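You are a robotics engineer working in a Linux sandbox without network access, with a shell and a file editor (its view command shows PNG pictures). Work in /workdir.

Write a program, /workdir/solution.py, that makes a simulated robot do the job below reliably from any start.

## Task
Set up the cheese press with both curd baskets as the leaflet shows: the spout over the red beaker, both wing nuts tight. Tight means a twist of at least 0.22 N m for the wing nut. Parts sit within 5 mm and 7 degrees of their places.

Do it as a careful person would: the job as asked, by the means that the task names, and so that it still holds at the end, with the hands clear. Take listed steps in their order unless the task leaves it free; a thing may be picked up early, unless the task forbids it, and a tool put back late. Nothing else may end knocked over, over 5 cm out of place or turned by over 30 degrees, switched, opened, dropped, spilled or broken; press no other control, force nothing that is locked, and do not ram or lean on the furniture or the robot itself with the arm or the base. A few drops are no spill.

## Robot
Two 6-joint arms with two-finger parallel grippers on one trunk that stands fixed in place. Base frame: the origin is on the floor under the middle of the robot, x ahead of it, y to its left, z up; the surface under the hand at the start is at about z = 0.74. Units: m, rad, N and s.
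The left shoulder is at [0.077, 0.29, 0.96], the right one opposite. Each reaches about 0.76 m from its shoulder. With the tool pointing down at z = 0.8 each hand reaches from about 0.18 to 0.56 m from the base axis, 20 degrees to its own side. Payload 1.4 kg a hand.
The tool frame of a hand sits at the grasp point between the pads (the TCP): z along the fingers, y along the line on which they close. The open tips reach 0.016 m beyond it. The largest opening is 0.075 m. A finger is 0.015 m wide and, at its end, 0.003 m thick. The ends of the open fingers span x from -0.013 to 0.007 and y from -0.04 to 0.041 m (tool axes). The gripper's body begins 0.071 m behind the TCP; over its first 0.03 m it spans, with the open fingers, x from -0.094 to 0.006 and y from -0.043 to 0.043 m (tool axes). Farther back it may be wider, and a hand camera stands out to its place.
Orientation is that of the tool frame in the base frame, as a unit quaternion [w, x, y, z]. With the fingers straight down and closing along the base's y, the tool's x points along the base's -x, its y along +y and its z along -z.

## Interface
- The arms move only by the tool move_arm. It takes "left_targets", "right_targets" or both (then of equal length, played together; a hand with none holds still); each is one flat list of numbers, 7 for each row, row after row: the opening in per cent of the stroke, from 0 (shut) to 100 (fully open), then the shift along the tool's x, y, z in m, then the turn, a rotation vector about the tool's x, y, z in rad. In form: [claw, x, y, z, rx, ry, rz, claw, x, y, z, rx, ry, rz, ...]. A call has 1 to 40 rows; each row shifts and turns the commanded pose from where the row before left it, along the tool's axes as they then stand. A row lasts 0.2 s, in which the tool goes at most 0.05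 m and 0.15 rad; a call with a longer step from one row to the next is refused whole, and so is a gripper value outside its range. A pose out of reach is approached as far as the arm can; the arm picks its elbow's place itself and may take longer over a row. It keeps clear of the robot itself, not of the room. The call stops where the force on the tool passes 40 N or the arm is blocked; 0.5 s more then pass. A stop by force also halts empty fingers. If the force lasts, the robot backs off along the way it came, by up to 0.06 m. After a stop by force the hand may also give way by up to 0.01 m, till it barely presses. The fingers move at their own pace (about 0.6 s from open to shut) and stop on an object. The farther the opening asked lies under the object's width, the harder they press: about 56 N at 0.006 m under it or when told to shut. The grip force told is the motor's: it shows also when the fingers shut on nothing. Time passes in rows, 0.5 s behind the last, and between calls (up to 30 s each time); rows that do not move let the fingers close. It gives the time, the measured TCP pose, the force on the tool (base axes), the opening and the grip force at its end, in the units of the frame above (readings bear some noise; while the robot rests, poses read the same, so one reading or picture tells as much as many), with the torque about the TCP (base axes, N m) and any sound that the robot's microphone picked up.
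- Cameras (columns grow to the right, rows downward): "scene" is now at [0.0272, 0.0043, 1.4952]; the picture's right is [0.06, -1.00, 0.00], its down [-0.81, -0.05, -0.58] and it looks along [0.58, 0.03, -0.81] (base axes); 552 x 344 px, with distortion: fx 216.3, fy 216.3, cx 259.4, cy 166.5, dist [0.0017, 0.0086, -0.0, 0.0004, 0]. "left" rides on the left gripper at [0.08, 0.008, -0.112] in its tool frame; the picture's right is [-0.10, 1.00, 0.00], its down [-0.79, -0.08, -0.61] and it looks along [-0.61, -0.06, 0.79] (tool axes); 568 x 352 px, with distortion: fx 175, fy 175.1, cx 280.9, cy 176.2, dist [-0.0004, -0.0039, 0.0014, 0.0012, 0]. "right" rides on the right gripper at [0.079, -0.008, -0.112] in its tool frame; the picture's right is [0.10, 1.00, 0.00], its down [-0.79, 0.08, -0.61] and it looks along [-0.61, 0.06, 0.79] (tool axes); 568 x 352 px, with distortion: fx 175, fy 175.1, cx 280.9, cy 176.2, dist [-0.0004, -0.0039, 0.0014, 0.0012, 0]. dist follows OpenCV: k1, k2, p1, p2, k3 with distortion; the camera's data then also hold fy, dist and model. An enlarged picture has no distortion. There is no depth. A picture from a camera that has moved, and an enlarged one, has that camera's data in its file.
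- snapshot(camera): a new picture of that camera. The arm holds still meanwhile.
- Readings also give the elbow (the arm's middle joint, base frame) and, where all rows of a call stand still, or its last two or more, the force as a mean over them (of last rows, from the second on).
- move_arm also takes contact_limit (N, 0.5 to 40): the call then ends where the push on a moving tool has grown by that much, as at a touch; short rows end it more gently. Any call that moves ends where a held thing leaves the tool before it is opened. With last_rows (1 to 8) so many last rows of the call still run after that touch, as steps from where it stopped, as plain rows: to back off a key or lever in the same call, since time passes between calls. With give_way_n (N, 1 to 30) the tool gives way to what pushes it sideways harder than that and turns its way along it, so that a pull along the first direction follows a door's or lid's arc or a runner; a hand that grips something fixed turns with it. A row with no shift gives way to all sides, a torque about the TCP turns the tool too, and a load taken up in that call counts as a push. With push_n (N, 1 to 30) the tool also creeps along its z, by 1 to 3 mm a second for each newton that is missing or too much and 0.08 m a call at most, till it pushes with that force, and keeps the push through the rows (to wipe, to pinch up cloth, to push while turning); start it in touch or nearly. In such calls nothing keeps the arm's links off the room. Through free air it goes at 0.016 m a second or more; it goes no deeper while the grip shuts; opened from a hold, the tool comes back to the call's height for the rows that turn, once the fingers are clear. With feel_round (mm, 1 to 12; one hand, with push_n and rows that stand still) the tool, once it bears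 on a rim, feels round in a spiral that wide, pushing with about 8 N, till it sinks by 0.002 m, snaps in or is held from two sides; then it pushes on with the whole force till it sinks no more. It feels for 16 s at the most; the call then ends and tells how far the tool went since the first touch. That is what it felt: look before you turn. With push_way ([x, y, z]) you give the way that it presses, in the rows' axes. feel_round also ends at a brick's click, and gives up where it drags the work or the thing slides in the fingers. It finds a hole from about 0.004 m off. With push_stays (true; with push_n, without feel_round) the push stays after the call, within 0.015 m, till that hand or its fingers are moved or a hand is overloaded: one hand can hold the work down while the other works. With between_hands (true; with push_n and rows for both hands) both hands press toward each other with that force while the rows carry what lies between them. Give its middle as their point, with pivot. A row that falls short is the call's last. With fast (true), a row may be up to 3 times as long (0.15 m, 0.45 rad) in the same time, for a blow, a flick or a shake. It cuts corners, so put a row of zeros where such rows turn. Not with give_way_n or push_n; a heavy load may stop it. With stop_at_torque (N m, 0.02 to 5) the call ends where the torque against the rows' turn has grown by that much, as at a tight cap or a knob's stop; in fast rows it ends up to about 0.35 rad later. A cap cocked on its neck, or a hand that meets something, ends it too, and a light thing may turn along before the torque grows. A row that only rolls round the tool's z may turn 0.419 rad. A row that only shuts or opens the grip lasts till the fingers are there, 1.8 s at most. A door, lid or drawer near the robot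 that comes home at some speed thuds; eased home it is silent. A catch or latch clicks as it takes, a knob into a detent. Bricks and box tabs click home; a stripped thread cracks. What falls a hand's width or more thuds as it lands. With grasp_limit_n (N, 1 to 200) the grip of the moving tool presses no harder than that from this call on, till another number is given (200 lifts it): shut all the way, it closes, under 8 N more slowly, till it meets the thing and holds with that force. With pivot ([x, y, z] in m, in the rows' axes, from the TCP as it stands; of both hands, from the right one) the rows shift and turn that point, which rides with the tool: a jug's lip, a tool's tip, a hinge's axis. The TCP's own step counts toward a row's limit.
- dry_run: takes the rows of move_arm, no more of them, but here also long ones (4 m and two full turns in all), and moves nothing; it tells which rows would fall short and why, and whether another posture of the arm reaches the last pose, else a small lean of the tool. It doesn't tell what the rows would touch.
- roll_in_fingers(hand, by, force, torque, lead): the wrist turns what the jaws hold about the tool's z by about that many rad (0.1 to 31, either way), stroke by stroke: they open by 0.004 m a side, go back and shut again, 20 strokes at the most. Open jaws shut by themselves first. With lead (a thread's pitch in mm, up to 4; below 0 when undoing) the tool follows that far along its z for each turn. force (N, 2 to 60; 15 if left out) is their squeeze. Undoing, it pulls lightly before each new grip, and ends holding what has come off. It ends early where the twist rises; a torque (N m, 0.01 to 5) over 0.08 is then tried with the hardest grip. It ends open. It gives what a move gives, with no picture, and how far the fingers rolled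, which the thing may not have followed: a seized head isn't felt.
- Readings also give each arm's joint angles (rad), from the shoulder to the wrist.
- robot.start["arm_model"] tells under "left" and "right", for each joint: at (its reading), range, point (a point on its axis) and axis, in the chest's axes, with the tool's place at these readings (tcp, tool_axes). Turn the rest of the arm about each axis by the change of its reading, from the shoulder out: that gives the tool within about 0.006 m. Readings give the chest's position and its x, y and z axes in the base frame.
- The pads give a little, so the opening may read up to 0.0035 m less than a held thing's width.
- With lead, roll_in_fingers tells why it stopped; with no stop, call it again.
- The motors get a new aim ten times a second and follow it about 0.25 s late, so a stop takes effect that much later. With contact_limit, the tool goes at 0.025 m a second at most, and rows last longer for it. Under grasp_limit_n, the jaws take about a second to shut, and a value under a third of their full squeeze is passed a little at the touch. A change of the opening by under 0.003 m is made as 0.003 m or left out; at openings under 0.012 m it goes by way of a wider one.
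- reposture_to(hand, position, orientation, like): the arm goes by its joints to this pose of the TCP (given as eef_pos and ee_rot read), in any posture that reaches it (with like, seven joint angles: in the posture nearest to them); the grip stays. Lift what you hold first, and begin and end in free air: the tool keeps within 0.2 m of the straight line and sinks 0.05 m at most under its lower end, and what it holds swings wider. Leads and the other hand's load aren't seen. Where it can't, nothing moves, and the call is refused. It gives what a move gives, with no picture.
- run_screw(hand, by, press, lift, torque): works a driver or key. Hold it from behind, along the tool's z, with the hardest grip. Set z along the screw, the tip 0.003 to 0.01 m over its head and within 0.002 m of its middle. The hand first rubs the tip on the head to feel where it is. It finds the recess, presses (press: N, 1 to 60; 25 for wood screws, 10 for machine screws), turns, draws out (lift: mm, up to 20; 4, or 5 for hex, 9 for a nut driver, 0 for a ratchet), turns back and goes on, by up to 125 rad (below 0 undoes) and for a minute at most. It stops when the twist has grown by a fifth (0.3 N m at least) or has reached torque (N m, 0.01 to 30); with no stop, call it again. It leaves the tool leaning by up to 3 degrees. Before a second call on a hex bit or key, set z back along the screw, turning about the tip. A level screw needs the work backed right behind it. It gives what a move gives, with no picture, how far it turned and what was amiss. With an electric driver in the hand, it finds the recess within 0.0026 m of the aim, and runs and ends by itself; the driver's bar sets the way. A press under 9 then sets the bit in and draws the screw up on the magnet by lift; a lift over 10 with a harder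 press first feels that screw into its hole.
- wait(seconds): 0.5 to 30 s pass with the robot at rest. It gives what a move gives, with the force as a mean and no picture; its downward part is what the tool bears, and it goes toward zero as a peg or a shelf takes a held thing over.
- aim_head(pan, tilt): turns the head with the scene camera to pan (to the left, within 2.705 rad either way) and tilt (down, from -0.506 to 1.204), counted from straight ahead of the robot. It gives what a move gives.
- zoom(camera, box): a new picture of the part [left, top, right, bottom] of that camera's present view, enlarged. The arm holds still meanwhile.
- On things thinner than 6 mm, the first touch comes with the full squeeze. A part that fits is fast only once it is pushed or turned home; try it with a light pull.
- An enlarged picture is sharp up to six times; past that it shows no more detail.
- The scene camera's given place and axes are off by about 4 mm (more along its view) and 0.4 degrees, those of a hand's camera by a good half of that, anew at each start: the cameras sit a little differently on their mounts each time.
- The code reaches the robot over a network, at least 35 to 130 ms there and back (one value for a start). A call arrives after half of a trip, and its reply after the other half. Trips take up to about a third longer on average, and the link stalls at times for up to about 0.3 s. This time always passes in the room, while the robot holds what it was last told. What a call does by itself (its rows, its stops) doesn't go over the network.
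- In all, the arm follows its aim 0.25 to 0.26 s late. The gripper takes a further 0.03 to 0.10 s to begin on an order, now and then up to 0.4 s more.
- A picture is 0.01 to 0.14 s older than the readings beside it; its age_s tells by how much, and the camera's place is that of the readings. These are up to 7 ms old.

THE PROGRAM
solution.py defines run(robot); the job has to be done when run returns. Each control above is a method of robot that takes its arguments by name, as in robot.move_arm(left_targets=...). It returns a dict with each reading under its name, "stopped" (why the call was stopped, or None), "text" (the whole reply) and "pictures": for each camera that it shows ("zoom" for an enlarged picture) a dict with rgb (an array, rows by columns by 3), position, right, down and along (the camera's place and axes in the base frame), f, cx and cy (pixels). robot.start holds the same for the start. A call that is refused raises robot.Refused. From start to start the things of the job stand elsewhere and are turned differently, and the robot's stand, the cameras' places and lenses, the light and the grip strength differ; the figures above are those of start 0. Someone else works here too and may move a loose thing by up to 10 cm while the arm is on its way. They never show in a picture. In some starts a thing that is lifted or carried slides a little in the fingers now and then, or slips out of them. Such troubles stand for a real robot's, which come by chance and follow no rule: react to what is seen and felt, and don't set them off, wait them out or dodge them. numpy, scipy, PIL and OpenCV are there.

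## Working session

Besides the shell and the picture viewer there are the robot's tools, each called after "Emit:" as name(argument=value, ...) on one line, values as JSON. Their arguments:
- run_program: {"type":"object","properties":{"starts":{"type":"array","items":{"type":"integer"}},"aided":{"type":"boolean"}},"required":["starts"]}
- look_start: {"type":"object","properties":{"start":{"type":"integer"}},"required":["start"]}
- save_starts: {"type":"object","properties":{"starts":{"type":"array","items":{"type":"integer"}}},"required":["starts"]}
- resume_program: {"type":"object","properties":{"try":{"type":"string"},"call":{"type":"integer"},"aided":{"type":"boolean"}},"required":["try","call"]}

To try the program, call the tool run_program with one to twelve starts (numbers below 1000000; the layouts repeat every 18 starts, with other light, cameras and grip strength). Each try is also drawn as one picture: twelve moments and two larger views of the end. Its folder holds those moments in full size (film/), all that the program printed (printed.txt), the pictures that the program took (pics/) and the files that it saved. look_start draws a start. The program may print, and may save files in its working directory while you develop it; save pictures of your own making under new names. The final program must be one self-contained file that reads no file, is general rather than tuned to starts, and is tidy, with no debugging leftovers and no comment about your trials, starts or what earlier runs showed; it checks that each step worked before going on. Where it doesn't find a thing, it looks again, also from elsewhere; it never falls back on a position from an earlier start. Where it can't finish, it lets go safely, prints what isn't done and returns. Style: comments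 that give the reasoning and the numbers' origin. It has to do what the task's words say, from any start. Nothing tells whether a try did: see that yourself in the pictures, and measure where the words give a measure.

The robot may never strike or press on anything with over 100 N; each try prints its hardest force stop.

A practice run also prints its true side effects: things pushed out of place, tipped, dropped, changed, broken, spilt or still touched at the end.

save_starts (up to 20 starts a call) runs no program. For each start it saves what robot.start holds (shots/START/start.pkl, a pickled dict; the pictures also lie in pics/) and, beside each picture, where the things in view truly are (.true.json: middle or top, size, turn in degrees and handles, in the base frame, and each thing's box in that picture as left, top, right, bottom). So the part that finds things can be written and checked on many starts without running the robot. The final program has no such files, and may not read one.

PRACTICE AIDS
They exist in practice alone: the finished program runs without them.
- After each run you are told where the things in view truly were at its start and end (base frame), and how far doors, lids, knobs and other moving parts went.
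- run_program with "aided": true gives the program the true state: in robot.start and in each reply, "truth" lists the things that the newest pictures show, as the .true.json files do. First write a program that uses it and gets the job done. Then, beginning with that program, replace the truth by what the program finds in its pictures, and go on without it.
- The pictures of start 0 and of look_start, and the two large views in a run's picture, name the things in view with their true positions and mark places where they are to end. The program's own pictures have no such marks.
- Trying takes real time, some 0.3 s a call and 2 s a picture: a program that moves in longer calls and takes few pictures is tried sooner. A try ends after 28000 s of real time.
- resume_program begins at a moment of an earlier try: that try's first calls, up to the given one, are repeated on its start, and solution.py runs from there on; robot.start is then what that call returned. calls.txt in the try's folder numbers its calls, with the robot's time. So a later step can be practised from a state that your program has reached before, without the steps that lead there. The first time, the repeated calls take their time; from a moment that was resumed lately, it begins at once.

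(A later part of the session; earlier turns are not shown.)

```bash
cd /workdir && wc src/*.py && ls tools dev runs | head -120
```

```text
    35    178   1137 src/s0_head.py
    88    372   2752 src/s1_geometry.py
   193   1341   9980 src/s2_shapes.py
   113    551   4597 src/s3_belief.py
   304   1980  14878 src/s4_arm.py
   213   1342  11518 src/s5_vision.py
   238   1371  12045 src/s6_world.py
   197   1392  11279 src/s6x_search.py
   168   1124   8419 src/s7_grasps.py
   104    759   5331 src/s8_swing.py
   597   3406  29618 src/s9_job.py
  2250  13816 111554 total
dev:
__pycache__
core0.py
data.py
geo2.py
geo_parts.py
geo_press.py
hooks.py
kin0.py
lib.py
plan_test.py
press_fit.pkl
t.py
t10.py
t11.py
t12.py
t13.py
t14.py
t15.py
t16.py
t17.py
t18.py
t19.py
t2.py
t20.py
t21.py
t22.py
t23.py
t24.py
t25.py
t26.py
t27.py
t28.py
t29.py
t3.py
t4.py
t5.py
t6.py
t7.py
t8.py
t9.py
truth.py
vis0.py

runs:
002_start1
003_start1
004_start1
005_start1
006_start1
007_start1
007_start5
008_start1
009_start1
010_start1
011_start1
012_start1
013_start1
014_start1
014_start2
015_start1
016_start1
017_start1
018_start1
019_start1
020_start1
021_start1
022_start1
023_start1
024_start1
025_start1
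026_start1
027_start1
028_start18
028_start19
028_start20
029_start23
029_start26
029_start28
029_start31
029_start32
029_start35
030_start1
030_start3
031_start0
031_start10
031_start13
031_start17
031_start2
031_start3
031_start7
031_start8
032_start17
033_start7
034_start1
034_start7
035_start0
035_start10
035_start11
035_start13
035_start14
035_start17
035_start3
035_start4
035_start6
036_start38
036_start41
036_start43
036_start44
036_start45
036_start48
036_start51
036_start52

tools:
both.sh
build.sh
lg.sh
mont.py
stat_place.py
```

```bash
cd /workdir && cat src/s0_head.py src/s1_geometry.py src/s2_shapes.py src/s3_belief.py
```

```text
"""Sets up the cheese press in the leaflet's order.

The arms' readings are degrees off, while the parts fit within a millimetre.  So the program
keeps one Kalman filter over the arms' errors, the cameras' mounts and every part's pose, and
feeds it with edge-model fits from enlarged pictures.  Contact is sensed as lag: the soft arm
falls behind its command when something bears it.

Poses are 4x4 matrices, in metres and radians.  The parts' sizes are written in millimetres;
they were measured in enlarged pictures of the parts.
"""
from contextlib import contextmanager, suppress
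from itertools import product

import cv2
import numpy as np
from scipy.linalg import block_diag
from scipy.sparse.csgraph import dijkstra
from scipy.spatial import ConvexHull
from scipy.spatial.transform import Rotation

MM = 1e-3
DEG = np.pi / 180
X, Y, Z = range(3)
TABLE = 0.74    # height of the table top, from the task
RANDOM = np.random.default_rng(0)   # all searches draw from this, so a run can be repeated


class Trouble(Exception):
    """A step did not work out."""


class Slip(Trouble):
    """What the fingers held has left them."""


# ---------------------------------------------------------------------------- poses

def shift(offset):
    """The pose (or poses) that only shifts."""
    offset = np.asarray(offset, float)
    pose = np.zeros(offset.shape[:-1] + (4, 4)) + np.eye(4)
    pose[..., :3, 3] = offset
    return pose


def rise(height):
    """The pose (or poses) that only shifts along z."""
    return shift(np.multiply.outer(height, [0, 0, 1]))


def spin(axis, angle):
    """The pose (or poses) that only turns about X, Y or Z."""
    angle = np.asarray(angle, float)
    i, j = (axis + 1) % 3, (axis + 2) % 3
    pose = np.zeros(angle.shape + (4, 4)) + np.eye(4)
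    pose[..., i, i] = pose[..., j, j] = np.cos(angle)
    pose[..., j, i] = np.sin(angle)
    pose[..., i, j] = -np.sin(angle)
    return pose


def nudge(step):
    """The pose (or poses) of a step: three numbers of shift, then a rotation vector."""
    step = np.asarray(step, float)
    pose = shift(step[..., :3])
    turns = Rotation.from_rotvec(step[..., 3:].reshape(-1, 3))
    pose[..., :3, :3] = turns.as_matrix().reshape(step.shape[:-1] + (3, 3))
    return pose


def inverse(pose):
    back = np.zeros_like(pose) + np.eye(4)
    back[..., :3, :3] = np.swapaxes(pose[..., :3, :3], -1, -2)
    back[..., :3, 3:] = -back[..., :3, :3] @ pose[..., :3, 3:]
    return back


def gap(start, end):
    """The step that leads from start to end, in start's axes."""
    between = inverse(start) @ end
    turn = Rotation.from_matrix(between[..., :3, :3]).as_rotvec()
    return np.concatenate([between[..., :3, 3], turn], -1)


def carry(pose, points):
    """Points given in the pose's axes, in the axes that the pose is given in."""
    points = np.asarray(points, float)
    if points.ndim == 1:
        return pose[..., :3, :3] @ points + pose[..., :3, 3]
    return points @ np.swapaxes(pose[..., :3, :3], -1, -2) + pose[..., None, :3, 3]


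def adjoint(pose):
    """Takes a small step in the pose's axes to the same step in the outer axes."""
    turn = pose[:3, :3]
    matrix = block_diag(turn, turn)
    matrix[:3, 3:] = np.cross(pose[:3, 3], turn.T).T
    return matrix


def length(vector):
    return np.sqrt(np.einsum('...i,...i->...', vector, vector))


def heading(pose):
    """Angle of the pose's x axis, seen from above."""
    return np.arctan2(pose[..., 1, 0], pose[..., 0, 0])


def tilt(pose):
    """Angle between the pose's z axis and the vertical."""
    return np.arccos(np.clip(pose[..., 2, 2], -1, 1))


def upright(pose, height):
    """The pose with its tilt taken out, set at the given height."""
    return shift([pose[0, 3], pose[1, 3], height]) @ spin(Z, heading(pose))


def wrapped(angle, period=2 * np.pi):
    return (angle + period / 2) % period - period / 2


# ---------------------------------------------------------------------------- shapes
# A part is a list of tubes and prisms.  Each gives the edges that a camera would see, tells
# which points it hides from an eye, and how far points are from it.

SKIN = 0.3 * MM     # a shape is shrunk by this much when hiding, so that its own edges show


def shares(span, spacing, least):
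    """Evenly spread shares of a span, about the spacing apart."""
    count = max(least, int(span / spacing))
    return (np.arange(count) + 0.5) / count


class Tube:
    """An upright tube, or a cylinder if inner is 0.  Sizes are given in mm."""

    def __init__(self, outer, inner, low, high, at=(0, 0), shows='top mouth foot sides'):
        self.outer, self.inner, self.low, self.high = np.multiply([outer, inner, low, high], MM)
        self.at = np.array([*at, 0]) * MM
        self.shows = shows

    def edges(self, eye, spacing):
        angle = 2 * np.pi * shares(2 * np.pi * self.outer, spacing, 16)
        out = np.stack([np.cos(angle), np.sin(angle), 0 * angle], 1)
        circles = (('top', self.outer, self.high), ('mouth', self.inner, self.high),
                   ('foot', self.outer, self.low), ('throat', self.inner, self.low))
        edges = [(self.at + radius * out + [0, 0, z], out[:, [1, 0, 2]] * [-1, 1, 0])
                 for name, radius, z in circles if radius and name in self.shows]
        if 'sides' in self.shows:
            x, y, _ = eye - self.at
            z = self.low + (self.high - self.low) * shares(self.high - self.low, spacing, 2)
            for side in (-1, 1):
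                graze = np.arctan2(y, x) + side * np.arccos(min(1, self.outer / np.hypot(x, y)))
                foot = self.at + self.outer * np.array([np.cos(graze), np.sin(graze), 0])
                edges.append((foot + np.outer(z, [0, 0, 1]), np.tile([0, 0, 1.], (len(z), 1))))
        return edges

    def hides(self, points, eye):
        start, ray = points - self.at, eye - points
        climb = np.where(np.abs(ray[:, 2]) < 1e-9, 1e-9, ray[:, 2])
        ends = (np.array([[self.low + SKIN], [self.high - SKIN]]) - start[:, 2]) / climb
        run = (ray[:, :2] ** 2).sum(1) + 1e-12
        nearest = -(start[:, :2] * ray[:, :2]).sum(1) / run
        miss = (start[:, :2] ** 2).sum(1) - nearest ** 2 * run

        def half_chord(radius):
            return np.sqrt(np.maximum(radius ** 2 - miss, 0) / run)

        wall = half_chord(self.outer - SKIN)
        enter = np.maximum(np.maximum(ends.min(0), nearest - wall), 0)
        leave = np.minimum(np.minimum(ends.max(0), nearest + wall), 1)
        bore = half_chord(self.inner + SKIN) if self.inner else 0
        return (leave > enter) & ((enter < nearest - bore) | (leave > nearest + bore))

    def distance(self, points):
        radius = length(points[:, :2] - self.at[:2])
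        across = np.maximum(radius - self.outer, self.inner - radius if self.inner else -1)
        along = np.maximum(points[:, 2] - self.high, self.low - points[:, 2])
        return (np.hypot(np.maximum(across, 0), np.maximum(along, 0))
                + np.minimum(np.maximum(across, along), 0))


class Thread(Tube):
    """A threaded rod.  Seen level, its outline is a saw blade, of the given radius on average.

    Seen from 17 degrees higher or more, the crests close up, and they stand out by 0.34 mm.
    """

    def edges(self, eye, spacing):
        edges = []
        for points, tangents in super().edges(eye, spacing):
            steep = ((eye - points)[:, 2:] / length((eye - points)[:, None, :2]) / 0.31) ** 4
            outward = (points - self.at) * [1, 1, 0] / self.outer
            edges.append((points + 0.34 * MM * steep / (1 + steep) * outward, tangents))
        return edges


class Prism:
    """A convex outline swept along an axis from low to high.  Sizes are given in mm."""

    def __init__(self, outline, low, high, axis=Z, shows=True):
        outline, n = np.array(outline, float), len(outline)
        corners = np.concatenate([np.insert(outline, axis, end, 1) for end in (low, high)]) * MM
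        self.faces = np.unique(ConvexHull(corners).equations.round(9), axis=0)
        self.lines = [(corners[a], corners[b] - corners[a]) for i in range(n * shows)
                      for a, b in ((i, (i + 1) % n), (n + i, n + (i + 1) % n), (i, n + i))]
        self.corners = corners

    def edges(self, eye, spacing):
        edges = []
        for start, run in self.lines:
            points = start + np.outer(shares(length(run), spacing, 1), run)
            edges.append((points, np.tile(run / length(run), (len(points), 1))))
        return edges

    def hides(self, points, eye):
        height = points @ self.faces[:, :3].T + self.faces[:, 3] + SKIN
        climb = (eye - points) @ self.faces[:, :3].T
        crossing = -height / np.where(np.abs(climb) < 1e-12, 1e-12, climb)
        enter = np.where(climb < 0, crossing, 0).max(1).clip(0)
        return enter < np.where(climb >= 0, crossing, 1).min(1).clip(None, 1)

    def distance(self, points):
        return (points @ self.faces[:, :3].T + self.faces[:, 3]).max(1)


def box(x0, x1, y0, y1, z0, z1, **options):
    return Prism([(x0, y0), (x1, y0), (x1, y1), (x0, y1)], z0, z1, **options)


class Model:
    """The shapes of one kind of part, with a ball round them all for quick tests.

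    rough (mm) is how far its edges may lie off the true ones.
    """

    def __init__(self, name, shapes, mass=0.0, rough=0.15):
        self.name, self.shapes, self.mass, self.rough = name, shapes, mass, rough * MM
        hull = np.concatenate([shape.corners if isinstance(shape, Prism) else shape.at + [
            (shape.outer * np.cos(angle), shape.outer * np.sin(angle), z)
            for angle in np.arange(16) * np.pi / 8 for z in (shape.low, shape.high)]
            for shape in shapes])
        self.hull = hull
        self.round = all(isinstance(shape, Tube) for shape in shapes)
        self.middle = (hull.min(0) + hull.max(0)) / 2
        self.radius = length(hull - self.middle).max()
        self.height = hull[:, 2].max()
        points = RANDOM.uniform(hull.min(0), hull.max(0), (5000, 3))
        self.inside = points[self.distance(points) < 0][:80]

    def outline(self, eye, f):
        """Points on the edges that the part itself leaves in view, their tangents and edges.

        They lie about 6 pixels apart in a picture of focal length f.
        """
        spacing = max(6 * self.distance(eye[None])[0] / f, 0.7 * MM)
        edges = [edge for shape in self.shapes for edge in shape.edges(eye, spacing)]
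        points, tangents = (np.concatenate(column) for column in zip(*edges))
        number = np.repeat(np.arange(len(edges)), [len(edge[0]) for edge in edges])
        seen = ~self.hides(points, eye)
        return points[seen], tangents[seen], number[seen]

    def hides(self, points, eye):
        return np.any([shape.hides(points, eye) for shape in self.shapes], 0)

    def distance(self, points):
        return np.min([shape.distance(points) for shape in self.shapes], 0)


# Each part's origin lies under its middle.  The press has its rods along x and the beaker's
# ring toward -y; the tray has its spout toward -y; the nut has its wings along x.
ROD_X, ROD_TOP, RING_Y, PLINTH, PEDESTAL = 88, 223, -82.7, 22, 58
WING = [(8.2, 1.4), (12, 2.1), (21.9, 11.1), (21.9, 19.9), (18.1, 23), (12.9, 21), (6.9, 11.4)]
PRESS = Model('press', [
    box(-112, 112, -118, 70, 4, PLINTH),
    Tube(56, 0, PLINTH, PEDESTAL),
    Tube(27, 23, PLINTH, 24.2, at=(0, RING_Y), shows='top mouth'),
    *[Tube(3.8, 0, PLINTH, 63, at=(x, y), shows='sides') for x in (-42.7, 42.7)
      for y in (-42.7, 42.7)],
    *[Thread(3.66, 0, 30, ROD_TOP - 1.5, at=(x, 0), shows='sides') for x in (-ROD_X, ROD_X)],
    *[Tube(3, 0, ROD_TOP - 1.5, ROD_TOP, at=(x, 0), shows='top')
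      for x in (-ROD_X, ROD_X)]])
BEAKER = Model('beaker', [Tube(22, 18.9, 1, 32), Tube(21, 0, 0, 3, shows='')], 0.03)
TRAY = Model('tray', [Tube(55, 52.4, 1.6, 18, shows='top mouth foot'),
                      Tube(53, 0, 0, 4, shows=''), box(-9, 9, -76, -54, 3, 11.6)], 0.1)
PLATE = Model('drip plate', [Tube(55, 52.4, 8.5, 25, shows='top mouth foot'),
                             Tube(53, 0, 7, 11, shows=''), Tube(26, 23, 0, 7, shows='')], 0.12)
BASKET = Model('basket', [Tube(48, 45.4, 50.4, 52, shows='top'),
                          Tube(48, 43.9, 1.4, 50.4, shows='mouth foot sides'),
                          Tube(44, 0, 0, 28, shows='top')], 0.25)
FOLLOWER = Model('follower', [Tube(42.5, 0, 2, 11, shows='top foot'),
                              Tube(22, 0, 0, 30.5, shows=''), Tube(22, 0, 11, 12, shows='foot'),
                              Tube(20.4, 0, 30.5, 32, shows='top')], 0.06)
BAR = Model('bar', [box(-108, 108, -17, 17, 0, 18),
                    *[Tube(4.7, 0, 17, 18, at=(x, 0), shows='top')
                      for x in (-ROD_X, ROD_X)]], 0.08)
WASHER = Model('washer', [Tube(12, 4.5, 0, 2, shows='top mouth')])
NUT = Model('wing nut', [Tube(8.35, 4.2, 0, 11.1),
                         *[Prism(np.multiply(WING, [side, 1]), -1.85, 1.85, axis=Y)
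                           for side in (-1, 1)]])
# All that will stand on the pedestal in the end.
STACK = Model('stack', [Tube(55, 0, PEDESTAL, 186), box(-108, 108, -17, 17, 186, 204)])
RAILS = (25, 72)
BOARD = Model('parts board', [box(-22, 22, -95, 95, 0, 8),
                              *[box(-20, 20, y - 4.2, y + 4.2, 8, 16) for y in RAILS]], rough=0.5)
LEAFLET = Model('leaflet', [Prism([(-140, 0), (53, 0), (0, 265)], -210, 210, axis=X)], rough=3)
# The grey plate with the shoulders' two posts, in the base frame above the table's height.
# The middle of its front edge serves as a landmark.
CHASSIS = Model('chassis', [box(-400, 162.5, -432, 432, 56, 120, shows=False),
                            *[Tube(45, 0, 120, 220, at=(60, y), shows='') for y in (-300, 300)],
                            box(162.3, 162.5, -200, 200, 119.8, 120)], rough=1)


# ---------------------------------------------------------------------------- belief

class Belief:
    """One Kalman filter over everything that is known only roughly.

    Its members hold their own estimates; each gives pose(), jacobian() (the small step of that
    pose, in the base frame, for each of the filter's numbers) and correct(step).
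    """

    def __init__(self):
        self.cov = np.zeros((0, 0))
        self.members = []

    def enrol(self, member, sigma):
        first = len(self.cov)
        self.cov = block_diag(self.cov, np.diag(np.square(sigma)))
        self.members.append(member)
        return slice(first, len(self.cov))

    def fade(self, slots, keep, doubt):
        """Keeps a share of what is known of these numbers and adds fresh doubt (a covariance)."""
        self.cov[slots, :] *= keep
        self.cov[:, slots] *= keep
        self.cov[slots, slots] += doubt

    def relative(self, observer, thing):
        """The thing's pose in the observer's axes, and its jacobian in the thing's axes."""
        pose = thing.pose()
        jacobian = adjoint(inverse(pose)) @ (thing.jacobian() - observer.jacobian())
        return inverse(observer.pose()) @ pose, jacobian

    def doubt(self, observer, thing):
        jacobian = self.relative(observer, thing)[1]
        return jacobian @ self.cov @ jacobian.T

    def fuse(self, observer, thing, seen, information, pull):
        """Takes in a fit: the relative pose seen, its information, and the edges' pull there."""
        taken = np.zeros(len(self.cov))
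        for _ in range(3):      # repeated, since the first corrections are some degrees large
            expected, jacobian = self.relative(observer, thing)
            spread = self.cov @ jacobian.T
            gain = spread @ np.linalg.inv(np.eye(6) + information @ jacobian @ spread)
            step = gain @ (information @ (gap(expected, seen) + jacobian @ taken) + pull) - taken
            for member in self.members:
                member.correct(step[member.slots])
            taken += step
        self.cov -= gain @ information @ spread.T
        self.cov = (self.cov + self.cov.T) / 2


def sigmas(across, height, tipping, turning):
    """Six standard deviations of a pose from four, given in mm and degrees."""
    return np.array([across * MM] * 2 + [height * MM] + [tipping * DEG] * 2 + [turning * DEG])


class Frame:
    """A pose relative to a parent (None: the base frame), as a member of the belief."""

    def __init__(self, belief, parent, local, sigma):
        self.belief, self.parent, self.local = belief, parent, local
        self.slots = belief.enrol(self, sigma)

    def pose(self):
        return self.parent.pose() @ self.local if self.parent else self.local

    def jacobian(self):
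        jacobian = self.parent.jacobian() if self.parent else np.zeros((6, len(self.belief.cov)))
        jacobian[:, self.slots] += adjoint(self.pose())
        return jacobian

    def correct(self, step):
        self.local = self.local @ nudge(step)

    def put(self, parent, pose, doubt):
        """Starts afresh from this pose in the base frame, from now on riding on the parent."""
        self.parent = parent
        self.local = inverse(parent.pose()) @ pose if parent else pose
        self.belief.fade(self.slots, 0, doubt)

    def loosen(self, doubt):
        self.belief.fade(self.slots, 1, doubt)


class Thing(Frame):
    def __init__(self, belief, model, pose):
        super().__init__(belief, None, pose, np.zeros(6))
        self.model = model

    def lies(self):
        return tilt(self.pose()) > 60 * DEG

    def level(self):
        """Its pose for grasping: a nut on its side rocks, but the fingers have to stay level."""
        pose = self.pose()
        if not self.lies():
            return pose
        return pose @ spin(Z, -np.arctan(pose[2, 0] / pose[2, 1]))

    def doubts(self, across, height, tipping, turning):
        """The covariance, in its own axes, for sigmas() about its middle in the base's axes."""
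        pose = self.pose()
        spread = adjoint(inverse(pose) @ shift(carry(pose, self.model.middle))) * sigmas(
            across, height, tipping, turning)
        if self.model.round:    # its turn cannot be seen, so it is left as it is
            spread[5] = 0
        return spread @ spread.T

    def rests(self, across, turning):
        """The doubts of a part that rests on a level surface."""
        rocking = np.diag([0, 0, 0, 0, 0, 10 * DEG * self.lies()]) ** 2
        return self.doubts(across, 0.3, 2 if self.lies() else 0.3, turning) + rocking
```

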